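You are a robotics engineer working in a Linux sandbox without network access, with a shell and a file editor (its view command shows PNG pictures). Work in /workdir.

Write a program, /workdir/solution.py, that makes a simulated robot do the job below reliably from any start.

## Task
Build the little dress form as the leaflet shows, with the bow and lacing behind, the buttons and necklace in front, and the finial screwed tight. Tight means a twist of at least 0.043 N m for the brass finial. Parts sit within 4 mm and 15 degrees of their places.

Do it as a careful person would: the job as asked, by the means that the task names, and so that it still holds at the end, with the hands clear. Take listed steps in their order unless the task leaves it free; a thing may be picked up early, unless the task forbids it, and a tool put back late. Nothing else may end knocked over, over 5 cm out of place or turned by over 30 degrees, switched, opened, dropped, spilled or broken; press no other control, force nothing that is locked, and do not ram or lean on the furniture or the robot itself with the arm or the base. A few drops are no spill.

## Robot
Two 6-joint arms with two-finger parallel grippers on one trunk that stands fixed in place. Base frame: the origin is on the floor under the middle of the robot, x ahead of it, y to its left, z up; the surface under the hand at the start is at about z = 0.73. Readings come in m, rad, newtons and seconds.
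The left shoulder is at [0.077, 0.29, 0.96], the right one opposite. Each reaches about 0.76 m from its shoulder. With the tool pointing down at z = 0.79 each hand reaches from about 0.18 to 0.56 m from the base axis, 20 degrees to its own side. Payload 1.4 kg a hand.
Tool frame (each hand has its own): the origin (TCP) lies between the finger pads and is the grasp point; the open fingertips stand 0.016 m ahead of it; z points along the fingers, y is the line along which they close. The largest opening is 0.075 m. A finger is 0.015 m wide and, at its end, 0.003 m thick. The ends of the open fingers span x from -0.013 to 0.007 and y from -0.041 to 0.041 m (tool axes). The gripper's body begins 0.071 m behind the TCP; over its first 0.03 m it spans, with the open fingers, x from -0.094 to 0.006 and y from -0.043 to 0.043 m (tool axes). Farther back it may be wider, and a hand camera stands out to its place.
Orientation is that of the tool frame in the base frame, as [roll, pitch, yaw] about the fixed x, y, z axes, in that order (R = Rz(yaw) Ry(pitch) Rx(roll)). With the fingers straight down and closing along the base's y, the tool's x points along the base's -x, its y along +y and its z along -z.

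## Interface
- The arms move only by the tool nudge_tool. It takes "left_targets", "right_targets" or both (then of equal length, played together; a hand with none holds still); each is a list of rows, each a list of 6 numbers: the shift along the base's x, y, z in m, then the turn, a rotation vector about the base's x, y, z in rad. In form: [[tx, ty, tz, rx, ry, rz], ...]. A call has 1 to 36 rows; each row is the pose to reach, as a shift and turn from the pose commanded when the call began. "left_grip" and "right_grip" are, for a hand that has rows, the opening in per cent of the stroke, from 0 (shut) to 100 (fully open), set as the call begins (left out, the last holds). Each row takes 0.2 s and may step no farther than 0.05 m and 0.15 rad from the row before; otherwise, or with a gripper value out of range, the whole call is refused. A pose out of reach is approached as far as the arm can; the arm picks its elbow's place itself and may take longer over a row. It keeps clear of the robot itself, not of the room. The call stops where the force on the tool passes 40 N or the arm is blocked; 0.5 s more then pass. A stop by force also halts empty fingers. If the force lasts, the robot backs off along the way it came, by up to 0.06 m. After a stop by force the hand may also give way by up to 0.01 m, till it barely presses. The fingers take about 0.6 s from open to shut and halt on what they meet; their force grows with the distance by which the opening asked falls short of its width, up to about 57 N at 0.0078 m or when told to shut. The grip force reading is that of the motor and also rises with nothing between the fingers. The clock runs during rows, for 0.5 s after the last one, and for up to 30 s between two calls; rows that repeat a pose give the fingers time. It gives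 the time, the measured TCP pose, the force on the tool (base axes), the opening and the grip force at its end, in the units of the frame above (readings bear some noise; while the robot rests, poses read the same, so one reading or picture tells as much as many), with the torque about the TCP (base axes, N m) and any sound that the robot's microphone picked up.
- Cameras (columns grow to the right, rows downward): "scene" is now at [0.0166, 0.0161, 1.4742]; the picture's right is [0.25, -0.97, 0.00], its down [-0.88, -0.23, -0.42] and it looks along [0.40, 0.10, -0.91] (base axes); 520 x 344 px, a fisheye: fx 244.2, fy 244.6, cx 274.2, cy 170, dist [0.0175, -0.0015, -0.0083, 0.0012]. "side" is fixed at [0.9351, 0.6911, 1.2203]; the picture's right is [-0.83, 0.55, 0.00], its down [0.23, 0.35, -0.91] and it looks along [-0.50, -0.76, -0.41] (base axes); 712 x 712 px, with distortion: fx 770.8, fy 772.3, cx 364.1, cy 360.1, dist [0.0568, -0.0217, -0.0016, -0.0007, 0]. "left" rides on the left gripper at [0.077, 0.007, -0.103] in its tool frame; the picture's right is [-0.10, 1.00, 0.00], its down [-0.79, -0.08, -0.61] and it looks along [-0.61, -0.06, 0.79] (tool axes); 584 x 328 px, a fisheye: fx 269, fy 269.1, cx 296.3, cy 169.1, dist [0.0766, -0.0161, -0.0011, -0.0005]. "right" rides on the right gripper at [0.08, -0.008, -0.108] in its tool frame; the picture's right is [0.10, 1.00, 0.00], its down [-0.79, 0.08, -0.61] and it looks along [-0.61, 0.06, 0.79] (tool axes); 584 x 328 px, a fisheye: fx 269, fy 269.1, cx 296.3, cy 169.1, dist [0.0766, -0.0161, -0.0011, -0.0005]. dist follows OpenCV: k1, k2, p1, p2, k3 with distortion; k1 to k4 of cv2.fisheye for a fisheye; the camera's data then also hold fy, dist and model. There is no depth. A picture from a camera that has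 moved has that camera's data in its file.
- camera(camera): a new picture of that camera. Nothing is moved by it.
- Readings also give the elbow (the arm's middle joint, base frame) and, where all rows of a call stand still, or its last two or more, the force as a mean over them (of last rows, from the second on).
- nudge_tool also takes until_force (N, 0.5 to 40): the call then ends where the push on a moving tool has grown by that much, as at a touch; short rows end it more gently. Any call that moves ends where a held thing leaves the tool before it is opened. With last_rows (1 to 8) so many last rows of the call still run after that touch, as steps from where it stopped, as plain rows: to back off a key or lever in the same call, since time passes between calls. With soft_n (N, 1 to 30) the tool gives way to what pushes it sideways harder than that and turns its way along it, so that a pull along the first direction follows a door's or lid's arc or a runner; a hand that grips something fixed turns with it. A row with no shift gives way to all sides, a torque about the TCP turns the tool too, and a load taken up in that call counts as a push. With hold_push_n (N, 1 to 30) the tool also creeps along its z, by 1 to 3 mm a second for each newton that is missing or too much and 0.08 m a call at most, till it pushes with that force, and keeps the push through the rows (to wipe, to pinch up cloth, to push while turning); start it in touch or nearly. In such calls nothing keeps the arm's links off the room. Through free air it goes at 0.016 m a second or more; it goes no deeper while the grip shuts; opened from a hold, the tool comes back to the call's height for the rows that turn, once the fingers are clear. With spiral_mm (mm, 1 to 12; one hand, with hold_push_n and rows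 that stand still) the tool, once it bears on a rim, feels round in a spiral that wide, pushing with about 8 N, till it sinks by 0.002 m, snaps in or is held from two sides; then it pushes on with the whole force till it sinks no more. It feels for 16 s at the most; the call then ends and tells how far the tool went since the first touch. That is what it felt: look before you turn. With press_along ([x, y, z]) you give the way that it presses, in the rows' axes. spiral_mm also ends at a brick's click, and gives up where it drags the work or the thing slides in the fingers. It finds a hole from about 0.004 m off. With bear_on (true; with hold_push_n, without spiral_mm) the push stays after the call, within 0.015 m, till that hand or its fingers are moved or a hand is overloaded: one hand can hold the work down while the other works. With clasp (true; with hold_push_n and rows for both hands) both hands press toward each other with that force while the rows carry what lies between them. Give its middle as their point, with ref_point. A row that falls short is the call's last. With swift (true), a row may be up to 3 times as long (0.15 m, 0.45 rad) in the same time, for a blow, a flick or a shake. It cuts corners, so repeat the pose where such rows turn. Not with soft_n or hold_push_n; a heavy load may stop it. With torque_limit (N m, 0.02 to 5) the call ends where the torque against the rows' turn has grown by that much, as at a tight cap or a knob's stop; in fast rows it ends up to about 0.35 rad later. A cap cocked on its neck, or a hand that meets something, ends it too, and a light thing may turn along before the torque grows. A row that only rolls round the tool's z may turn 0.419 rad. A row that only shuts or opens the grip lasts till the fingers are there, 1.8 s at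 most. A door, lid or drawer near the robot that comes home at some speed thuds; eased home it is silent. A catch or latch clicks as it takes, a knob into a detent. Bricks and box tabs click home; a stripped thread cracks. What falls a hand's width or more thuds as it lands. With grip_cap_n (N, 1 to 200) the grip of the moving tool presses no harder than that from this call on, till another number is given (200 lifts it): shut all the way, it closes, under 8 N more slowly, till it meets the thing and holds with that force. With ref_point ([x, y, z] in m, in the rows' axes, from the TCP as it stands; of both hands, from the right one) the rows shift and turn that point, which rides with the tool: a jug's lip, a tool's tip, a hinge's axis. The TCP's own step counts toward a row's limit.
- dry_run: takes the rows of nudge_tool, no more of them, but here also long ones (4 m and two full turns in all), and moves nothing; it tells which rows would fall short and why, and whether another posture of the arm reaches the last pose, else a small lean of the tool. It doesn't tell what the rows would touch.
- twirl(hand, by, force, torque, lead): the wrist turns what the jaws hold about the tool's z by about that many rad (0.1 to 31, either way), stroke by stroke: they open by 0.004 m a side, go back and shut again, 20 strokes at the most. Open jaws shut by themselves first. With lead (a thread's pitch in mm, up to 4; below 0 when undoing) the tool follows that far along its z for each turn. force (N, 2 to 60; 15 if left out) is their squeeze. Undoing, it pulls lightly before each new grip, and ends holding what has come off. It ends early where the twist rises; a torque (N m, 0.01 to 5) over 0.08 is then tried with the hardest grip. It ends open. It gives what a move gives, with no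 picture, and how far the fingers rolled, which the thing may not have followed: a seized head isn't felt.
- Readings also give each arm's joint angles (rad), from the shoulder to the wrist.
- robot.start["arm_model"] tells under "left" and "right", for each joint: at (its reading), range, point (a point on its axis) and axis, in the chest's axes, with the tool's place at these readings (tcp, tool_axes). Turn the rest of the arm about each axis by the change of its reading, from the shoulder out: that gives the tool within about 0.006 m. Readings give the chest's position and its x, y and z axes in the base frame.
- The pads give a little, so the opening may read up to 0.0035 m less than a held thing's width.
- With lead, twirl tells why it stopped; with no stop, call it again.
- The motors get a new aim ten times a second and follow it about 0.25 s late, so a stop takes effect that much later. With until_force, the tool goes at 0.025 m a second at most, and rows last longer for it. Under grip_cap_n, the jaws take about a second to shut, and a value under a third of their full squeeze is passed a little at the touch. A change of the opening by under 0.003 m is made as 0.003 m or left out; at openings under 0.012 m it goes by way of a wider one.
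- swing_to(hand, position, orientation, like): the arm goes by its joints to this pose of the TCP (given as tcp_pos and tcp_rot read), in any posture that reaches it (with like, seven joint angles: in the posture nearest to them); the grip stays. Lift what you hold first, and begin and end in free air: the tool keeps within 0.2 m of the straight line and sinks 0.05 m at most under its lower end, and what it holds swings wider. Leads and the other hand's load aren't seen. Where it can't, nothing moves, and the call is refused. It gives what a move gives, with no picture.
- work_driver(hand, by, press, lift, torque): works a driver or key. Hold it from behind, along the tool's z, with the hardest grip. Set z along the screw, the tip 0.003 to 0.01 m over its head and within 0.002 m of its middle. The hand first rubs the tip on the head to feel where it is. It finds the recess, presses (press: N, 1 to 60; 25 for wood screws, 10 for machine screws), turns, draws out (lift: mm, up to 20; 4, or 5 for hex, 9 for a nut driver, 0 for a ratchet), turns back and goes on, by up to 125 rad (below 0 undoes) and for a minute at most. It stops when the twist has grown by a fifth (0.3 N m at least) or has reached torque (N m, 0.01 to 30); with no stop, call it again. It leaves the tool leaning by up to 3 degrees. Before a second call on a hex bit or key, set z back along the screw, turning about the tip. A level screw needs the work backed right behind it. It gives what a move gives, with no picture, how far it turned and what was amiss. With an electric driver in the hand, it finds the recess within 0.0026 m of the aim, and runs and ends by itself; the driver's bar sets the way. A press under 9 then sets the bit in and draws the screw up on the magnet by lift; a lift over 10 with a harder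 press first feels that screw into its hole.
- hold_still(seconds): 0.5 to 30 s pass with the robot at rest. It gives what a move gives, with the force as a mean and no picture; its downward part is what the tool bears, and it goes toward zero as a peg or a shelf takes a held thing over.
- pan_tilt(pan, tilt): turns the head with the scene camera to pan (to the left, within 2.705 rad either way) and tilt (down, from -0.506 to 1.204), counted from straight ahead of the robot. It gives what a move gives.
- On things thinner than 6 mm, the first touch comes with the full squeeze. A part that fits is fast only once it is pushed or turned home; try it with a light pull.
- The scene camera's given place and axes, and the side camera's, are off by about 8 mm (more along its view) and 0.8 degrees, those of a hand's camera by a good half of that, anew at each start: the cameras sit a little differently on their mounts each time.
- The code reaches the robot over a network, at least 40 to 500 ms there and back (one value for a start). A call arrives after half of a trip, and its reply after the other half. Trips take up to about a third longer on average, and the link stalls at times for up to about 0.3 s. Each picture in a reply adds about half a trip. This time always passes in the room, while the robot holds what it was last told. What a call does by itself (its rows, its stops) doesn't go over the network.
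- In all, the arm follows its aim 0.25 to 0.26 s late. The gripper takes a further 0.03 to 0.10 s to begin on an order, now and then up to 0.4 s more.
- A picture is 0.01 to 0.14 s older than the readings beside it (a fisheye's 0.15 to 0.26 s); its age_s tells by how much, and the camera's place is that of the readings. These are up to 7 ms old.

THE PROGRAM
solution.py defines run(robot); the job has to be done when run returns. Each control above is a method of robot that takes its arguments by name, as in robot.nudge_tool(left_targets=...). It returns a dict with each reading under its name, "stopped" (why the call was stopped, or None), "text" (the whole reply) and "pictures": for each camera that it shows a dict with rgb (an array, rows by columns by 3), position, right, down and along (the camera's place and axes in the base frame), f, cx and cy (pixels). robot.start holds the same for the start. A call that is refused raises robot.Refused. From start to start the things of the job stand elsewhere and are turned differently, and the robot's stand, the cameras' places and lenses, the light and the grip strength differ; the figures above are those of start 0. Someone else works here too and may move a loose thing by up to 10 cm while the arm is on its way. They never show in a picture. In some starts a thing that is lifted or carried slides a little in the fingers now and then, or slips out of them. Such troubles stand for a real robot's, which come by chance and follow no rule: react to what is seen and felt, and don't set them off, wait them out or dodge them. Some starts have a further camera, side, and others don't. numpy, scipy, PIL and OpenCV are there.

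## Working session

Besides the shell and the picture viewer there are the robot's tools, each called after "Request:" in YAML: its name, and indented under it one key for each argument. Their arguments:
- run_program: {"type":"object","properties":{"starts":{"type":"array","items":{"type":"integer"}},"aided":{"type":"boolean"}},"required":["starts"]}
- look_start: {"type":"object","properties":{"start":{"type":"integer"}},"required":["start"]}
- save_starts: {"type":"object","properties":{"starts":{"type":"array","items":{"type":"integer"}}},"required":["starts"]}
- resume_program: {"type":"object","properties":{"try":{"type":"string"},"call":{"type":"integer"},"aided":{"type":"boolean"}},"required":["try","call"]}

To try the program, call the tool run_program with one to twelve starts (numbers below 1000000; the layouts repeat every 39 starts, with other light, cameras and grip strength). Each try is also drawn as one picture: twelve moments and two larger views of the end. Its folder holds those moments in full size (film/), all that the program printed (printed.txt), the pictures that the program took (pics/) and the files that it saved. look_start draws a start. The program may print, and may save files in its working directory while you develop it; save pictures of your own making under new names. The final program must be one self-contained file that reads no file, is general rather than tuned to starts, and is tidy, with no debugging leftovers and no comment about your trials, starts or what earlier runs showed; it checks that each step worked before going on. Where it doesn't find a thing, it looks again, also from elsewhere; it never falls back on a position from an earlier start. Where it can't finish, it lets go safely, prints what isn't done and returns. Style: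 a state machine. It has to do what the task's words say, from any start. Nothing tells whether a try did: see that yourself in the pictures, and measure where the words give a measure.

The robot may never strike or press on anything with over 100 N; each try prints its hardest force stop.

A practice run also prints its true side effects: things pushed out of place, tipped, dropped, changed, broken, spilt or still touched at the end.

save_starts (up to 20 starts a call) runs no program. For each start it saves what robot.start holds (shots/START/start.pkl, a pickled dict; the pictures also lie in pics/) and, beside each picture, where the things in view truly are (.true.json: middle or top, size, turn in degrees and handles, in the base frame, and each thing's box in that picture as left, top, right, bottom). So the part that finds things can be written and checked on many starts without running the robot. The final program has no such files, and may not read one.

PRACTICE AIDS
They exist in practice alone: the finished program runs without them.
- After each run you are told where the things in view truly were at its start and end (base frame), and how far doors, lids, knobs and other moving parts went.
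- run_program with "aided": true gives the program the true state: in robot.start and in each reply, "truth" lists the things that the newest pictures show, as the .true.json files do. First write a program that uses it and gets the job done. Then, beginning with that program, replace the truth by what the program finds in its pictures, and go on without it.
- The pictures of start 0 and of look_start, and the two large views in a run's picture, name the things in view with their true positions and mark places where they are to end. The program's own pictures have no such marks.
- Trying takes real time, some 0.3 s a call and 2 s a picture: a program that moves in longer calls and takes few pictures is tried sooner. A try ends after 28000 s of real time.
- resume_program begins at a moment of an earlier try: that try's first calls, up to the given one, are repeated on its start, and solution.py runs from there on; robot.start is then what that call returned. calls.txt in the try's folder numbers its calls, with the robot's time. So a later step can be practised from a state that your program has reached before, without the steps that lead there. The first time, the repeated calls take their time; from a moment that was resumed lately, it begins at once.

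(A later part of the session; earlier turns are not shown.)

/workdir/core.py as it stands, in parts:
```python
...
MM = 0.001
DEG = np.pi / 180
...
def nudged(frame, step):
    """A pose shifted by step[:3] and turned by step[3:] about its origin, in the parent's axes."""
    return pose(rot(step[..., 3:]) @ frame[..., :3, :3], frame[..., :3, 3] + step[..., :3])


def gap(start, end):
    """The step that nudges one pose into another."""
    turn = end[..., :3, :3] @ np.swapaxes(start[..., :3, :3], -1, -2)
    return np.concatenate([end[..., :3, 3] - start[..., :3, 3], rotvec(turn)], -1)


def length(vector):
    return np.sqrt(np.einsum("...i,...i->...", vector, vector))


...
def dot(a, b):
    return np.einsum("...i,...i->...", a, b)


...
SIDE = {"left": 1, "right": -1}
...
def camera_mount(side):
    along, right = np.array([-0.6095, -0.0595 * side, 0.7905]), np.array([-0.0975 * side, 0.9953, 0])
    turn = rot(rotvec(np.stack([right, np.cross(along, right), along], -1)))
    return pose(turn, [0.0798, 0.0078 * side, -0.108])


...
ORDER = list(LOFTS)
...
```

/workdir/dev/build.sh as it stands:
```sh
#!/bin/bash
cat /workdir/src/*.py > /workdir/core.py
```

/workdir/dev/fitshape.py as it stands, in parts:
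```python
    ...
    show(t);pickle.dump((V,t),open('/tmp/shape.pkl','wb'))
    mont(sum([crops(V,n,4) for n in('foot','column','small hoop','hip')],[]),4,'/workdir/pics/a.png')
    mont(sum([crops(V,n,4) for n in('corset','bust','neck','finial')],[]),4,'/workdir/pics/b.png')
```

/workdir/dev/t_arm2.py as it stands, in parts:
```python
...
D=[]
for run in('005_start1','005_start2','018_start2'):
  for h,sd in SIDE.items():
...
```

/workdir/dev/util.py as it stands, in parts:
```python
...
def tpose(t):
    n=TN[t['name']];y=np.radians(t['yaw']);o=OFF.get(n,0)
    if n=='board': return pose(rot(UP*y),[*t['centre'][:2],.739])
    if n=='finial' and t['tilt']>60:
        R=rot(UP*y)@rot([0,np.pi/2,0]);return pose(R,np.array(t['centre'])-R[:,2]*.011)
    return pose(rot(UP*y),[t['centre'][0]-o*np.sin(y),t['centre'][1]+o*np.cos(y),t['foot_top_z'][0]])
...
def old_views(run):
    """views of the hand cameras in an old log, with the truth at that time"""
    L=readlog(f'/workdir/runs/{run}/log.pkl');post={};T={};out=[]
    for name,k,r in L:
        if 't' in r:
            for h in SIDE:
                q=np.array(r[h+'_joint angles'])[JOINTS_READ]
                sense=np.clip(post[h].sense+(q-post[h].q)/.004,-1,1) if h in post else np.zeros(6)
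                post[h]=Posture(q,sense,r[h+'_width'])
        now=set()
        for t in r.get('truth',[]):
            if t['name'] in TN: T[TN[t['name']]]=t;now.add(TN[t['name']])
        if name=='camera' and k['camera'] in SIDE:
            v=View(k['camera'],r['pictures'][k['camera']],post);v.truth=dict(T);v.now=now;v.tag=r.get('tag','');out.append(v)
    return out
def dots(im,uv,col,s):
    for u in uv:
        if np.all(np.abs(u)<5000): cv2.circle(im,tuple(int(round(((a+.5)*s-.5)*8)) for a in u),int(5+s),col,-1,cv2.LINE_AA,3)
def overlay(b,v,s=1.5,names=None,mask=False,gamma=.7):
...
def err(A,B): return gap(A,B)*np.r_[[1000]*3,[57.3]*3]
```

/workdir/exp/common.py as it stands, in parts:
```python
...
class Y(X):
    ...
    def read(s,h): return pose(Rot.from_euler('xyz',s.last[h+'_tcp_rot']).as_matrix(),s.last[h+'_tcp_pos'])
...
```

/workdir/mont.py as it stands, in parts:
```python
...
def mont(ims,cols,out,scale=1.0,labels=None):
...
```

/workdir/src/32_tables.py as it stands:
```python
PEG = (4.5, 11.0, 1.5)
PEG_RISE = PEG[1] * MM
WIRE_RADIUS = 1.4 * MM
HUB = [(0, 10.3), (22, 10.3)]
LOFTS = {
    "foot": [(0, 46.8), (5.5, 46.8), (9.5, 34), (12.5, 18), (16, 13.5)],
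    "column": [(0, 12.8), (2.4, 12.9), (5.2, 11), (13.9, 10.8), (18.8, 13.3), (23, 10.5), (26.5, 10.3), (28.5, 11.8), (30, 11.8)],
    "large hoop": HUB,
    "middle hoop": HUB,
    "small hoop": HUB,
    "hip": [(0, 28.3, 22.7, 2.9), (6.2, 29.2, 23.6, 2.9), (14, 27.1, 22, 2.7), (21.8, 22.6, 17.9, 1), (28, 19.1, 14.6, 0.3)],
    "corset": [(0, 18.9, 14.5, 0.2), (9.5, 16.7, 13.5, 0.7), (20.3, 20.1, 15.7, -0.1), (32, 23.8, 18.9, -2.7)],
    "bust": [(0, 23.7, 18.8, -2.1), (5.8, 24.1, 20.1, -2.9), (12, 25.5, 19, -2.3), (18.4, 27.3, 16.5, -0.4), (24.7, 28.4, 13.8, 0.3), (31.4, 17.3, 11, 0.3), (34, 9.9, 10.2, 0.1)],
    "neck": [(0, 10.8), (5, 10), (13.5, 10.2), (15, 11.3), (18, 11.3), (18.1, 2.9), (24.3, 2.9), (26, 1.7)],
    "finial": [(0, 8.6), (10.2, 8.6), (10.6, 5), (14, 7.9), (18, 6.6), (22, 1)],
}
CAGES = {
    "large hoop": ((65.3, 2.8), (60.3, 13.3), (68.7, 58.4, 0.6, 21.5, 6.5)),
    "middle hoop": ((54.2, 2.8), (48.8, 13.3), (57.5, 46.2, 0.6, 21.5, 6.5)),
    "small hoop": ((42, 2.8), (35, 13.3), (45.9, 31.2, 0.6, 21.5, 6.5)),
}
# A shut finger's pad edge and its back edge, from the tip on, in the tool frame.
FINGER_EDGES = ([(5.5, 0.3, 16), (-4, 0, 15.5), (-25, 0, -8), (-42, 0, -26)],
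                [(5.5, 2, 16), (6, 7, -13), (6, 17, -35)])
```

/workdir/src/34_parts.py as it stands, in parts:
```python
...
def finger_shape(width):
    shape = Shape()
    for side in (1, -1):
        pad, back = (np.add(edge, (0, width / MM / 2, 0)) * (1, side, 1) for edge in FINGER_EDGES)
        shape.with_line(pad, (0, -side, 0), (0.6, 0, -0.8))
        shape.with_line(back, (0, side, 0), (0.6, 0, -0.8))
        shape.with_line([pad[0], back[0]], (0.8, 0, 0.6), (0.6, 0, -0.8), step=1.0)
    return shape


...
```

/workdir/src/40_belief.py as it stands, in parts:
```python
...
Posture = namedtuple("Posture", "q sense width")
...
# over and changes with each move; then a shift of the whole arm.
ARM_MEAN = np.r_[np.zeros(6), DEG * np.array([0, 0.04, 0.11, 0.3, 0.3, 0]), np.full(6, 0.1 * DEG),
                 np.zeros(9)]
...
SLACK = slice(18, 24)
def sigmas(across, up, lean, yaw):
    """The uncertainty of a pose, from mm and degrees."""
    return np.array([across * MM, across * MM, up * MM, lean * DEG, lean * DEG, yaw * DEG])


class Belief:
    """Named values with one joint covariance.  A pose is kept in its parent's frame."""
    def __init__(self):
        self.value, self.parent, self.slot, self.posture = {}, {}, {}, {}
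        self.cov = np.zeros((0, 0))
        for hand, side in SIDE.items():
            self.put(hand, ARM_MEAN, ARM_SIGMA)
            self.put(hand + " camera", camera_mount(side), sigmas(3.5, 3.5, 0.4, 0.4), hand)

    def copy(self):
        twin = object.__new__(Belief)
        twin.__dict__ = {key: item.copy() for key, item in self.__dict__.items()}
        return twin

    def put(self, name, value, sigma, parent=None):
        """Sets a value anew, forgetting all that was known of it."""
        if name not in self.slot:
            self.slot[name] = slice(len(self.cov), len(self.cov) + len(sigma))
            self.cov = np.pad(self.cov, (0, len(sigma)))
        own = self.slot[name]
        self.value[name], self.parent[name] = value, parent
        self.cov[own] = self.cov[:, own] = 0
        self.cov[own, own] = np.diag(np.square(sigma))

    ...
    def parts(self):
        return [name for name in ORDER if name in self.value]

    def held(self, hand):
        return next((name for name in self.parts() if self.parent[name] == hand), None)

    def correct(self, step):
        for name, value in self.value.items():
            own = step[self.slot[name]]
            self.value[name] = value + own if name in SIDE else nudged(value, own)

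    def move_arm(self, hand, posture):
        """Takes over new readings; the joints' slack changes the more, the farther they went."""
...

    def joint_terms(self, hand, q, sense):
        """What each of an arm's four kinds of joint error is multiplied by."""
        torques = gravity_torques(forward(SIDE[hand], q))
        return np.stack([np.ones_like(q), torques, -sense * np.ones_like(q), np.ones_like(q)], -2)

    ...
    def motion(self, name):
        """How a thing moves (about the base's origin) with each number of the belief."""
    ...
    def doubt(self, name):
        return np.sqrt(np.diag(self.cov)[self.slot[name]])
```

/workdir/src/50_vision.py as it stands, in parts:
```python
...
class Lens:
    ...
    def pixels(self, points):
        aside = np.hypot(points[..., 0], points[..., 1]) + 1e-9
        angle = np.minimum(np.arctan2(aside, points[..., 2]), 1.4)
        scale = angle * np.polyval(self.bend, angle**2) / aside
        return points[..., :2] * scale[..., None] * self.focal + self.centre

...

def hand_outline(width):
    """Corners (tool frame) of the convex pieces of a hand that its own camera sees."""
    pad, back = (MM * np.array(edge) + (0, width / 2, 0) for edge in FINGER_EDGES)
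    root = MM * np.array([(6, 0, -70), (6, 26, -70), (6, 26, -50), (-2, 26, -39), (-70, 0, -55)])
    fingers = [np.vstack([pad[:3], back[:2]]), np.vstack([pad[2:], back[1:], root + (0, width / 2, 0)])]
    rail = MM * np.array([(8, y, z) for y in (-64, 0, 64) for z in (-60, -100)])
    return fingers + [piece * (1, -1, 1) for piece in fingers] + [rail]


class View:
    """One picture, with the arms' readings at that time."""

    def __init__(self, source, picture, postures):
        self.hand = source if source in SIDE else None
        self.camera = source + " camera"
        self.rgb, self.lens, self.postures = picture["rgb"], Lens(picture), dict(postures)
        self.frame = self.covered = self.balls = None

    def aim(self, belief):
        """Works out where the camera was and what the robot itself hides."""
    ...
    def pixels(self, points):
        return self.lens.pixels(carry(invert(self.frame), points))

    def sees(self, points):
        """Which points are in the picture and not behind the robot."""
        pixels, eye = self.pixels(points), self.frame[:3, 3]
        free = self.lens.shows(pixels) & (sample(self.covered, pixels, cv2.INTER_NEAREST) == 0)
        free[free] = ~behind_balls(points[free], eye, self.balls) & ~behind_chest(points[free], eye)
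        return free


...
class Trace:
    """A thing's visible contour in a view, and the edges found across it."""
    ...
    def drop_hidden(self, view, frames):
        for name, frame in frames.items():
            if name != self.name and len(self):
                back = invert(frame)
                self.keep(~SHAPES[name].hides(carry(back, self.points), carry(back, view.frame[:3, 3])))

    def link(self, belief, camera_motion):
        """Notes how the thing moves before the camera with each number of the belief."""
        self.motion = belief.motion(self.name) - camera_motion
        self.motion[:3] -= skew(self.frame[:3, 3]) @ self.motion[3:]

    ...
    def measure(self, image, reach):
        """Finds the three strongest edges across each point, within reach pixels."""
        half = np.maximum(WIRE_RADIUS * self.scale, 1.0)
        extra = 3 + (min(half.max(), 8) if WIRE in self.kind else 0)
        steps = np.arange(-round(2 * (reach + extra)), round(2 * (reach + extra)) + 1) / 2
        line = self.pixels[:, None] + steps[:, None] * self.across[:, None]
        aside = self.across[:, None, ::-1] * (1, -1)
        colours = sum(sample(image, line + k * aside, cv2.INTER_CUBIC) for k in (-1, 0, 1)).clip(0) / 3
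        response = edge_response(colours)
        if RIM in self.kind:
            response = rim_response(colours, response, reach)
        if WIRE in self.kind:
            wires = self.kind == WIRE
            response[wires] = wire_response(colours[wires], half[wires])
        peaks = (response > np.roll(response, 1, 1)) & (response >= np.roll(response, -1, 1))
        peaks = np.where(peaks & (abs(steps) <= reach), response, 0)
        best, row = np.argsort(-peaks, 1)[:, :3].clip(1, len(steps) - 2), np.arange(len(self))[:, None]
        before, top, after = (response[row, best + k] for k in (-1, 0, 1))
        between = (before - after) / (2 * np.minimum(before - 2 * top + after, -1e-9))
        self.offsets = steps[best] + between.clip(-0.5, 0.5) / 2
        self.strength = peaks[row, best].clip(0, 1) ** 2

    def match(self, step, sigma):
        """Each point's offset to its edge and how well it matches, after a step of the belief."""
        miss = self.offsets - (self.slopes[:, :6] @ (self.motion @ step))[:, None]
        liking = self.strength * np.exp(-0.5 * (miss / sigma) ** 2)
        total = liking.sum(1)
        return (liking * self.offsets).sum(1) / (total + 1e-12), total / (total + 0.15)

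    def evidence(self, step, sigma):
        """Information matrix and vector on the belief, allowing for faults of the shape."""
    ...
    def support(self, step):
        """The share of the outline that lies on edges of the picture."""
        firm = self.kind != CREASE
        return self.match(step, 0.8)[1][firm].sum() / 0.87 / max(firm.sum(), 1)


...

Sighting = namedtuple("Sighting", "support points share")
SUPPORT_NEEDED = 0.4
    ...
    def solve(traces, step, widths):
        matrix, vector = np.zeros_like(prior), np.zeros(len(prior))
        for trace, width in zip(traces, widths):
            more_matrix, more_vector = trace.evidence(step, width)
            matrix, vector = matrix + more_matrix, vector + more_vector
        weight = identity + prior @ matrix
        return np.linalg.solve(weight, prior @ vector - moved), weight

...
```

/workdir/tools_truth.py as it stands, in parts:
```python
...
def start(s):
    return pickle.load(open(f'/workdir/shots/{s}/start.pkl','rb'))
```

```bash
cd /workdir; python - <<'EOF'
p='src/32_tables.py';s=open(p).read()
new='''PEG = (4.5, 11.0, 1.5)
PEG_RISE = PEG[1] * MM
WIRE_RADIUS = 1.4 * MM
HUB = [(0, 10.35), (22, 10.35)]
LOFTS = {
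    "foot": [(0, 46.7), (5.8, 46.9), (9.7, 35), (13, 17.5), (16, 13.5)],
    "column": [(0, 12.9), (2.3, 12.9), (5.3, 11.1), (13.6, 10.7), (18.8, 13.3), (22.4, 11.2),
               (26.8, 10.1), (29.3, 11.8), (30, 11.8)],
    "large hoop": HUB,
    "middle hoop": HUB,
    "small hoop": HUB,
    "hip": [(0, 28.2, 22.3, 2.8), (5.4, 29.1, 23.9, 3.2), (13.5, 27.3, 22.2, 2.8),
            (21.7, 22.7, 17.8, 1.1), (28, 19.1, 14.6, 0.4)],
    "corset": [(0, 18.9, 14.5, 0.3), (8.8, 16.8, 13, 1.1), (20.9, 20.3, 15.8, -0.1),
               (32, 23.8, 18.9, -2.6)],
    "bust": [(0, 23.7, 18.8, -2.2), (4.9, 24.1, 20, -3.1), (12.6, 25.5, 18.4, -1.7),
             (19.3, 27.7, 16.1, -0.4), (24.8, 28.4, 13.6, 0.3), (31.2, 17.3, 11.3, 0.3),
             (34, 9.7, 10.3, 0.1)],
    "neck": [(0, 10.6), (6.3, 10.1), (12.8, 10.5), (15.2, 11.4), (18, 11.3), (18.1, 2.8),
             (24.7, 2.8), (26.3, 1.9)],
    "finial": [(0, 8.75), (10.2, 8.75), (10.4, 4.9), (13.9, 8), (17.8, 6.9), (22, 1.6)],
}
CAGES = {
    "large hoop": ((65.3, 2.7), (60.3, 13.2), (68.7, 58.2, 0.6, 21.6, 6.5)),
    "middle hoop": ((54.2, 2.7), (48.7, 13.2), (57.4, 46.1, 0.6, 21.6, 6.5)),
    "small hoop": ((42.1, 2.7), (35, 13.2), (46.1, 31.2, 0.6, 21.6, 6.5)),
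}
# The pad's edge and the back edge of each shut finger, from the tip on, in the tool frame.
FINGER_EDGES = {
    1: ([(5.5, 0.3, 16), (-4, 0, 15.5), (-18, 0, 0), (-36, 0, -20)], [(5.5, 2, 16), (6, 4.3, 2), (6, 7, -13), (6, 16, -34)]),
    -1: ([(5.5, 0.3, 16), (-4, 0, 15.5), (-18, 0, 0), (-36, 0, -20)], [(5.5, 2, 16), (6, 4.3, 2), (6, 7, -13), (4, 16, -30)]),
}
'''
open(p,'w').write(new)
p='src/34_parts.py';s=open(p).read()
s=s.replace('''    for side in (1, -1):
        pad, back = (np.add(edge, (0, width / MM / 2, 0)) * (1, side, 1) for edge in FINGER_EDGES)''','''    for side, edges in FINGER_EDGES.items():
        pad, back = (np.add(edge, (0, width / MM / 2, 0)) * (1, side, 1) for edge in edges)''');open(p,'w').write(s)
p='src/50_vision.py';s=open(p).read()
a=s.index('def hand_outline');b=s.index('class View')
s=s[:a]+'''def hand_outline(width):
    """Corners (tool frame) of the convex pieces of a hand that its own camera sees."""
    root = [(6, 0, -70), (6, 26, -70), (6, 26, -52), (-2, 26, -39), (-60, 0, -45)]
    pieces = [MM * np.array([(8, y, z) for y in (-58, 0, 58) for z in (-66, -100)])]
    for side, (pad, back) in FINGER_EDGES.items():
        for piece in (pad + back[:3], pad[2:] + back[2:] + root):
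            pieces.append((MM * np.array(piece) + (0, width / 2, 0)) * (1, side, 1))
    return pieces


'''+s[b:];open(p,'w').write(s)
p='src/40_belief.py';s=open(p).read()
a=s.index('ARM_MEAN');b=s.index('SLACK = ')
s=s[:a]+'''ARM_MEAN = DEG * np.r_[np.zeros(6), 0, 0.03, 0.09, 0.2, 0.1, 0, np.full(6, 0.06), np.zeros(9)]
ARM_SIGMA = np.r_[DEG * np.array([0.7, 0.7, 0.7, 2.7, 2.7, 2.7, 0, 0.02, 0.04, 0.12, 0.15, 0]),
                  np.full(6, 0.07 * DEG), DEG * np.array([0.12, 0.13, 0.12, 0.16, 0.18, 0.2]),
                  np.full(3, 0.012)]
'''+s[b:];open(p,'w').write(s)
EOF
dev/build.sh; cd dev; cat > fitfinger.py <<'EOF'
from util import *
from tools_truth import start
V=[]
for s in range(39):
    d=start(s)
    for h in SIDE:
        v=View(h,d['pictures'][h],{h:Posture(None,None,d[h+'_width'])});v.key=(s,h);V.append(v)
for run in('018_start2','006_start2'):
    n=0
    for v in old_views(run):
        w=v.postures[v.hand].width
        if .024<w<.07 or (w>.07 and n<6): v.key=(2,v.hand);V.append(v);n+=w>.07
print(len(V),sorted({round(v.postures[v.hand].width,3) for v in V}))
E={k:[[list(p) for p in e] for e in es] for k,es in FINGER_EDGES.items()};core.FINGER_EDGES=E
P=[(p,j) for es in E.values() for e in es for p in e for j in range(3)];x0=np.array([p[j] for p,j in P],float)
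sg=np.array([[.5,.5,.5],[2,.3,1],[3,.3,3],[3,.3,3],[.5,1,.5],[.5,2,.5],[.5,2,3],[2,3,2]]*2).ravel()
keys=sorted({v.key for v in V});M={k:camera_mount(SIDE[k[1]]) for k in keys};N=6*len(keys)+len(P)
class F:
    def place(s,n): return np.eye(4)
for reach,sig,sh in[(25,10,0),(20,7,0),(12,4,0),(8,3,0),(6,2,1),(5,1.5,1),(4,1.2,1),(3,1,1),(3,.8,1),(3,.7,1),(3,.7,1)]:
    H=np.zeros((N,N));g=np.zeros(N);st=[];cache={}
    for v in V:
        w_=round(v.postures[v.hand].width,4);v.frame=M[v.key];tr=Trace(v,F(),v.hand);tr.motion=np.eye(6);tr.measure(v.rgb.astype(np.float32),reach);r,w=tr.match(np.zeros(6),sig);st.append((tr.support(np.zeros(6)),(w*r*r).sum(),w.sum()));v.tr=tr;v.w=w
        w=w/(.7*sig)**2;push=tr.slopes[:,:3];c=6*keys.index(v.key);J=np.c_[-push,-np.cross(tr.points-v.frame[:3,3],push)];ix=np.r_[c:c+6]
        if sh:
            if not cache:
                base=finger_shape(.05).edges[:,:3];D=[]
                for p,j in P: p[j]+=.001;e=finger_shape(.05).edges[:,:3];p[j]-=.001;D.append((e-base)/.001 if e.shape==base.shape else 0*base)
                cache['D']=np.array(D)
            sel=finger_shape(v.postures[v.hand].width).edges[:,:3];idx=np.array([np.argmin(length(sel-p)) for p in tr.points])
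            J=np.c_[J,dot(cache['D'][:,idx],push).T];ix=np.r_[ix,N-len(P):N]
        J=np.c_[J,tr.slopes[:,6]];A=J.T@(J*w[:,None]);bb=J.T@(w*r);A[-1,-1]+=1/.2**2
        H[np.ix_(ix,ix)]+=A[:-1,:-1]-np.outer(A[:-1,-1],A[-1,:-1])/A[-1,-1];g[ix]+=bb[:-1]-A[:-1,-1]*bb[-1]/A[-1,-1]
    for i,k in enumerate(keys):
        s=slice(6*i,6*i+6);W=np.diag(1/sigmas(3,3,.3,.3)**2);H[s,s]+=W;g[s]+=W@gap(M[k],camera_mount(SIDE[k[1]]))
    ii=np.arange(N-len(P),N);H[ii,ii]+=1/sg**2+1;g[ii]+=(x0-[p[j] for p,j in P])/sg**2
    d=np.linalg.solve(H,g)
    for i,k in enumerate(keys): M[k]=nudged(M[k],d[6*i:6*i+6])
    for (p,j),x in zip(P,d[ii]): p[j]=float(p[j]+x)
    st=np.array(st);print(reach,st[:,0].mean().round(2),st[:,0].min().round(2),np.sqrt(st[:,1].sum()/st[:,2].sum()).round(2))
for k,es in E.items(): print(k,[[tuple(round(x,1) for x in p) for p in e] for e in es])
for h in SIDE:
    e=np.array([err(camera_mount(SIDE[h]),M[k]) for k in keys if k[1]==h]);print(h,'mean',e.mean(0),'sd',e.std(0));print(e[1:3])
ims=[]
for i in(2,3,20,21,85,100,110,120):
    v=V[i];im=cv2.resize((255*(v.rgb[:,:,::-1]/255.)**.6).astype(np.uint8),None,fx=2,fy=2,interpolation=cv2.INTER_CUBIC);dots(im,v.tr.pixels[v.w>.5],(0,255,0),2);dots(im,v.tr.pixels[v.w<=.5],(0,0,255),2);ims.append(im[220:560,280:900])
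mont(ims,3,'/workdir/pics/a.png')
EOF
python fitfinger.py
```

```text
134 [0.026, 0.03, 0.031, 0.034, 0.044, 0.045, 0.053, 0.075]
25 0.32 0.06 5.43
20 0.42 0.07 3.52
12 0.54 0.14 2.06
8 0.68 0.31 1.39
6 0.78 0.43 0.99
5 0.87 0.5 0.68
4 0.9 0.53 0.54
3 0.92 0.54 0.45
3 0.94 0.52 0.38
3 0.94 0.54 0.33
3 0.95 0.55 0.3
1 [[(5.0, 0.3, 16.2), (-5.5, 0.3, 17.1), (-17.3, 0.1, 3.0), (-35.3, 1.3, -16.9)], [(5.8, 2.7, 15.9), (5.6, 5.4, 2.0), (5.7, 7.8, -11.4), (5.7, 17.2, -33.7)]]
-1 [[(4.9, 0.3, 15.9), (-5.1, 0.3, 15.5), (-18.0, 0.3, 1.6), (-35.3, 1.4, -17.7)], [(5.8, 2.7, 16.0), (5.8, 5.2, 2.1), (5.9, 7.5, -11.3), (6.1, 15.0, -30.3)]]
left mean [ 0.99  0.18 -1.2   0.01  0.01  0.05] sd [3.69 2.02 4.66 0.48 0.2  0.25]
[[-3.34  1.2  -4.81  0.11 -0.03  0.24]
 [ 4.15  0.37 -3.39  0.31 -0.15 -0.02]]
right mean [ 0.43  0.71  0.24 -0.04  0.    0.01] sd [3.37 2.92 4.79 0.38 0.29 0.2 ]
[[ 3.62 -0.83  3.43  0.42 -0.27 -0.29]
 [ 4.19  6.63 -2.72  0.23 -0.14 -0.06]]
```

View /workdir/pics/a.png

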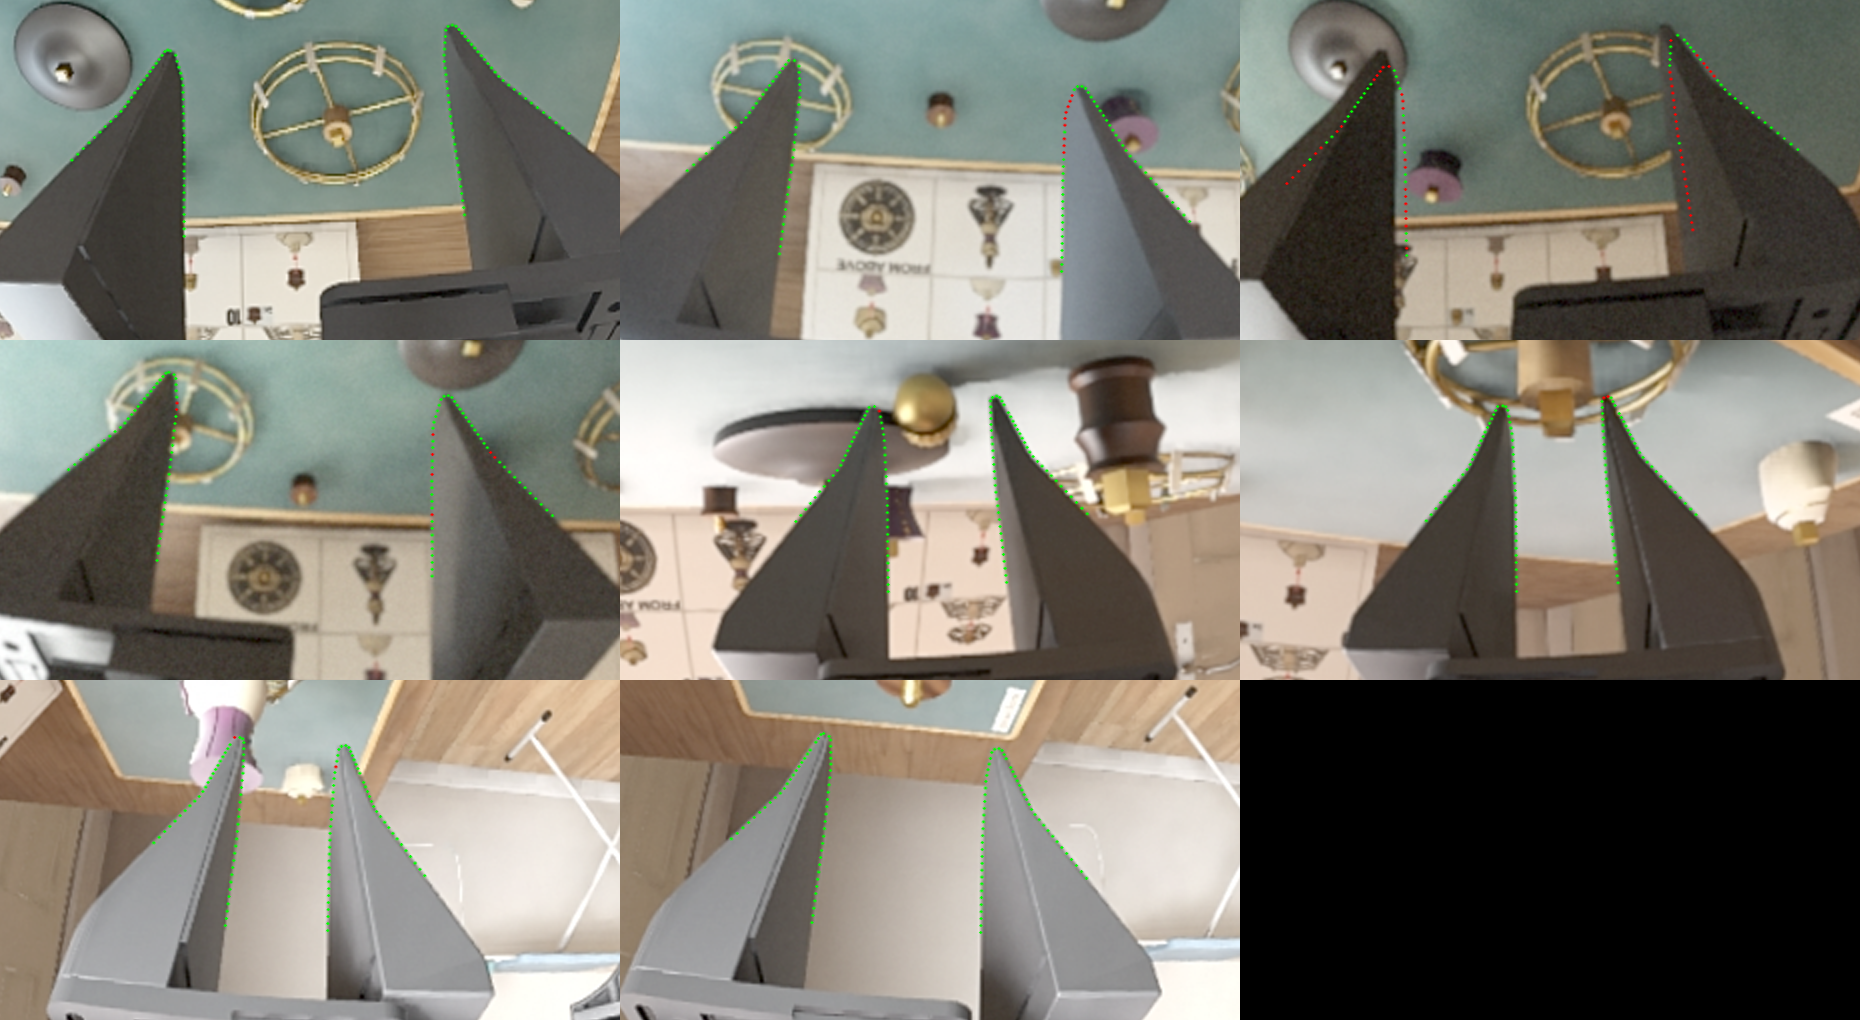

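```bash
cd /workdir; python - <<'EOF'
p='src/32_tables.py';s=open(p).read()
s=s[:s.index('FINGER_EDGES')]+'''FINGER_EDGES = {
    1: ([(5, 0.3, 16.2), (-5.5, 0.3, 17), (-17.3, 0.1, 3), (-35.3, 1.3, -16.9)],
        [(5.8, 2.7, 15.9), (5.6, 5.4, 2), (5.7, 7.8, -11.4), (5.7, 17.2, -33.7)]),
    -1: ([(4.9, 0.3, 15.9), (-5.1, 0.3, 15.6), (-18, 0.3, 1.6), (-35.3, 1.4, -17.7)],
         [(5.8, 2.7, 16), (5.8, 5.2, 2.1), (5.9, 7.5, -11.3), (6.1, 15, -30.3)]),
}
''';open(p,'w').write(s)
p='src/40_belief.py';s=open(p).read()
s=s.replace('sigmas(3.5, 3.5, 0.4, 0.4), hand)','sigmas(3.7, 4.7, 0.45, 0.4), hand)')
s=s.replace('''    def held(self, hand):''','''    def root(self, name):
        """The lowest part of those that a part is built on."""
        return self.root(self.parent[name]) if self.parent[name] in ORDER else name

    def held(self, hand):''')
s=s.replace('''    def joint_terms(''','''    def shake_arm(self, hand, factor):
        """Allows for the joints lying so many times farther off their readings than usual."""
        slack = np.arange(len(self.cov))[self.slot[hand]][SLACK]
        self.cov[slack, slack] += (factor * ARM_SIGMA[SLACK]) ** 2

    def joint_terms(''')
s=s.replace('''    def put(self, name''','''    def restore(self, earlier):
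        self.__dict__ = earlier.copy().__dict__

    def put(self, name''')
open(p,'w').write(s)
p='src/50_vision.py';s=open(p).read()
s=s.replace('"""Finds the three strongest','"""Finds the four strongest').replace('np.argsort(-peaks, 1)[:, :3]','np.argsort(-peaks, 1)[:, :4]')
s=s.replace('''        miss = self.offsets - (self.slopes[:, :6] @ (self.motion @ step))[:, None]
        liking = self.strength * np.exp(-0.5 * (miss / sigma) ** 2)
        total = liking.sum(1)
        return (liking * self.offsets).sum(1) / (total + 1e-12), total / (total + 0.15)
''','''        return match(self.offsets, self.strength, self.slopes[:, :6] @ (self.motion @ step), sigma)
''')
s=s[:s.index('Sighting = ')]+'''def match(offsets, strength, expected, sigma):
    """Picks, softly, among each point's edges those near where they are expected."""
    liking = strength * np.exp(-0.5 * ((offsets - expected[..., None]) / sigma) ** 2)
    total = liking.sum(-1)
    return (liking * offsets).sum(-1) / (total + 1e-12), total / (total + 0.15)


def best_start(traces, cov, widths):
    """The step of the belief that fits best, out of many fits from random beginnings."""
    stride = 1 + sum(map(len, traces)) // 350
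    slopes = np.vstack([trace.slopes[:, :6] @ trace.motion for trace in traces])[::stride]
    offsets = np.vstack([trace.offsets for trace in traces])[::stride]
    strength = np.vstack([trace.strength for trace in traces])[::stride]
    variances, axes = np.linalg.eigh(cov)
    root = axes * np.sqrt(variances.clip(0))
    basis = root @ np.linalg.svd(slopes @ root, full_matrices=False)[2][:10].T
    effect = slopes @ basis
    tries = np.random.default_rng(0).normal(size=(48, basis.shape[1])) * np.linspace(0, 1.5, 48)[:, None]
    for width in widths:
        found, weights = match(offsets, strength, tries @ effect.T, width)
        weighted = effect.T * weights[:, None] * stride / (2 * width) ** 2
        tries = np.linalg.solve(np.eye(basis.shape[1]) + weighted @ effect, weighted @ found[..., None])[..., 0]
    fit = match(offsets, strength, tries @ effect.T, widths[-1])[1].sum(1) * stride
    return basis @ tries[np.argmax(0.5 * fit - 0.5 * dot(tries, tries))]


Sighting = namedtuple("Sighting", "support points share")
SUPPORT_NEEDED = 0.5


def traces_of(belief, view, names):
    view.aim(belief)
    frames, camera_motion = {name: belief.place(name) for name in belief.parts()}, belief.motion(view.camera)
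    traces = [Trace(view, belief, name) for name in names]
    for trace in traces:
        trace.drop_hidden(view, frames)
        trace.link(belief, camera_motion)
    return [trace for trace in traces if len(trace) >= 8]


def fit_edges(belief, view, image, names):
    """One Kalman update by the edges of some things.  Those that don't show are left out."""
    before, prior = belief.copy(), belief.cov
    cov, moved, seen = prior, np.zeros(len(prior)), {}

    def solve(traces, step, width):
        matrix, vector = np.zeros_like(prior), np.zeros(len(prior))
        for trace in traces:
            more_matrix, more_vector = trace.evidence(step, width)
            matrix, vector = matrix + more_matrix, vector + more_vector
        weight = np.eye(len(prior)) + prior @ matrix
        return np.linalg.solve(weight, prior @ vector - moved), weight

    for rounds_left in (3, 2, 1, 0):
        traces = traces_of(belief, view, names)
        if not traces:
            break
        spreads = [trace.spread(cov) for trace in traces]
        for trace, spread in zip(traces, spreads):
            trace.measure(image, min(3.5 * spread + 2.5, 70))
        spread, step = max(spreads), np.zeros(len(prior))
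        width = max(spread / 7, 0.7)
        if spread > 1.2:
            step = best_start(traces, cov, np.geomspace(max(0.6 * spread, width), width, 6))
        for factor in (1.5, 1.2, 1.0):
            step, weight = solve(traces, step, factor * width)
        last = rounds_left == 0 or (rounds_left < 3 and spread < 1.5)
        if last:
            seen = {t.name: Sighting(t.support(step), len(t), len(t) / t.whole) for t in traces}
            traces = [trace for trace in traces if seen[trace.name].support > SUPPORT_NEEDED]
            if not traces:
                break
            step, weight = solve(traces, step, width)
        belief.correct(step)
        moved, cov = moved + step, np.linalg.solve(weight, prior)
        if last:
            belief.cov = (cov + cov.T) / 2
            return seen
    belief.restore(before)
    return seen


def mean_support(seen):
    points = sum(sighting.points for sighting in seen.values())
    return sum(sighting.support * sighting.points for sighting in seen.values()) / max(points, 1)


def track(belief, view, skip=()):
    """Corrects the belief by a view.  Returns how well each thing was seen where it should be.

    The hand's own fingers come first, then the board with all that is known to stand on it,
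    which tells where the camera is, and then each thing whose place is in doubt.
    """
    for hand, posture in view.postures.items():
        belief.move_arm(hand, posture)
    image, seen = view.rgb.astype(np.float32), {}
    if view.hand and view.postures[view.hand].width > 0.025:
        seen |= fit_edges(belief, view, image, [view.hand])
    families, board_motion = {}, belief.motion("board")
    firm = ["board"]
    for trace in traces_of(belief, view, [name for name in belief.parts() if name not in skip]):
        trace.link(belief, board_motion)
        root = belief.root(trace.name)
        if belief.parent[root] == "board" and trace.spread(belief.cov) < 2:
            firm.append(trace.name)
        else:
            families.setdefault(root, []).append(trace.name)
    shaken = belief.copy()
    found = fit_edges(belief, view, image, firm)
    if view.hand and found and mean_support(found) < 0.6:
        shaken.shake_arm(view.hand, 5)
        again = fit_edges(shaken, view, image, firm)
        if mean_support(again) > max(mean_support(found) + 0.15, 0.6):
            belief.restore(shaken)
            found = again
    for names in families.values():
        found |= fit_edges(belief, view, image, names)
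    view.aim(belief)
    return seen | found


'''
open(p,'w').write(s)
EOF
dev/build.sh; cd dev; cat > t_track.py <<'EOF'
from util import *
ims=[]
for run in('005_start1','005_start2'):
  V=old_views(run);T=V[-1].truth
  for seed in range(3):
    b=Belief();b.put('board',nudged(tpose(T['board']),np.random.RandomState(seed).randn(6)*sigmas(10,0,0,1)),sigmas(12,1,.05,1.2))
    t0=time.time();order=np.random.RandomState(seed).permutation(len(V))[:20];o=''
    for k,i in enumerate(order):
        v=V[i];seen=track(b,v);s=seen.get('board');o+=f" {v.hand[0]}{s.support:.2f}" if s else ' --'
        if s and s.support<.6 and len(ims)<9 and seed==0: ims.append(overlay(b,v,1))
    print(o,round((time.time()-t0)/20,2))
    for h in SIDE: print('   ',b.value[h][:6]*57.3,b.value[h][24:]*1000,err(camera_mount(SIDE[h]),b.value[h+' camera']))
if ims: mont(ims,3,'/workdir/pics/a.png')
EOF
python t_track.py
```

```text
 r0.98 r0.99 l0.99 r0.99 r0.95 l0.84 r0.79 l0.97 r0.70 l0.87 l0.95 r0.99 r0.99 l0.90 r0.91 l1.00 l0.82 l1.00 l1.00 r0.97 0.05
    [ 0.2   0.14 -0.22 -0.44  1.27  3.23] [13.51  0.56  2.9 ] [-3.2   1.37 -4.66  0.11 -0.13  0.3 ]
    [ 0.27 -0.11 -1.08 -4.81  1.54  2.12] [-9.14  2.57 -0.24] [ 3.89 -0.87  3.69  0.33 -0.4  -0.22]
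 r0.61 l1.00 r0.91 l0.95 l0.87 r0.97 l1.00 l0.95 r0.90 l0.95 l0.97 r0.98 r0.87 l0.63 r0.99 l0.95 r0.74 l0.95 r0.70 l1.00 0.05
    [ 0.2   0.26 -0.48 -0.2   1.23  2.98] [12.52 -2.45  2.2 ] [-3.29  1.31 -4.77  0.09 -0.07  0.3 ]
    [ 0.04 -0.68 -0.35 -5.    1.42  1.9 ] [-8.48 -0.95 -1.09] [ 3.83 -0.93  3.74  0.32 -0.39 -0.26]
 l0.81 r0.98 r0.65 l0.87 r1.00 l0.91 l0.64 l0.97 l0.99 r0.90 l0.93 l0.92 r0.94 l0.79 r0.91 l0.98 r0.67 r0.91 r0.87 l1.00 0.05
    [ 0.54  0.17 -0.04 -0.55  1.35  3.49] [6.02 0.17 3.35] [-3.43  1.01 -4.74 -0.01 -0.    0.24]
    [ 0.7  -0.5  -0.6  -4.96  1.66  2.66] [-15.25  -0.65   0.98] [ 3.63 -1.16  3.51  0.27 -0.26 -0.33]
 r1.00 r1.00 l0.53 r0.64 r0.64 l0.35 r0.50 l0.57 r0.57 l0.49 l0.35 r0.82 r0.48 l0.39 r0.99 l0.66 l0.89 l0.57 l0.74 r0.99 0.08
    [ 0.28 -0.3   0.79  0.05 -0.19  0.73] [11.06  0.79  1.43] [ 4.28 -0.08 -3.08  0.16 -0.23 -0.11]
    [-0.66  0.94  0.05  0.43  1.06 -1.27] [6.09 4.12 6.17] [ 4.47  6.31 -2.39  0.17 -0.3  -0.16]
 r0.59 l0.94 r0.76 l0.84 l0.73 r1.00 l0.94 l0.96 r1.00 l0.62 l0.65 r0.48 r0.92 l0.82 r1.00 l0.75 r1.00 l0.78 r0.61 l1.00 0.06
    [ 0.14 -0.09 -0.09  1.03 -0.31  0.01] [ 8.1  -2.38 -0.54] [ 4.15 -0.26 -3.29  0.09 -0.15 -0.11]
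    [-0.38 -0.45  0.49  1.66  0.98 -0.49] [9.52 1.7  0.83] [ 4.27  5.91 -2.53  0.06 -0.19 -0.26]
 l0.68 r0.98 r0.69 l0.50 r0.49 l0.40 l0.62 l0.75 l0.88 r0.59 l0.57 l0.87 r0.97 l0.81 r0.55 l0.68 r0.62 r0.48 r0.92 l0.75 0.07
    [-0.26 -0.17  0.08  0.95 -0.07  0.18] [-2.14 -1.31  0.28] [ 4.22  0.27 -2.95  0.25 -0.24 -0.01]
    [-0.62  0.53  2.42 -1.38  0.17 -1.67] [5.76 0.83 6.31] [ 4.49  6.59 -2.45  0.23 -0.31 -0.1 ]
```

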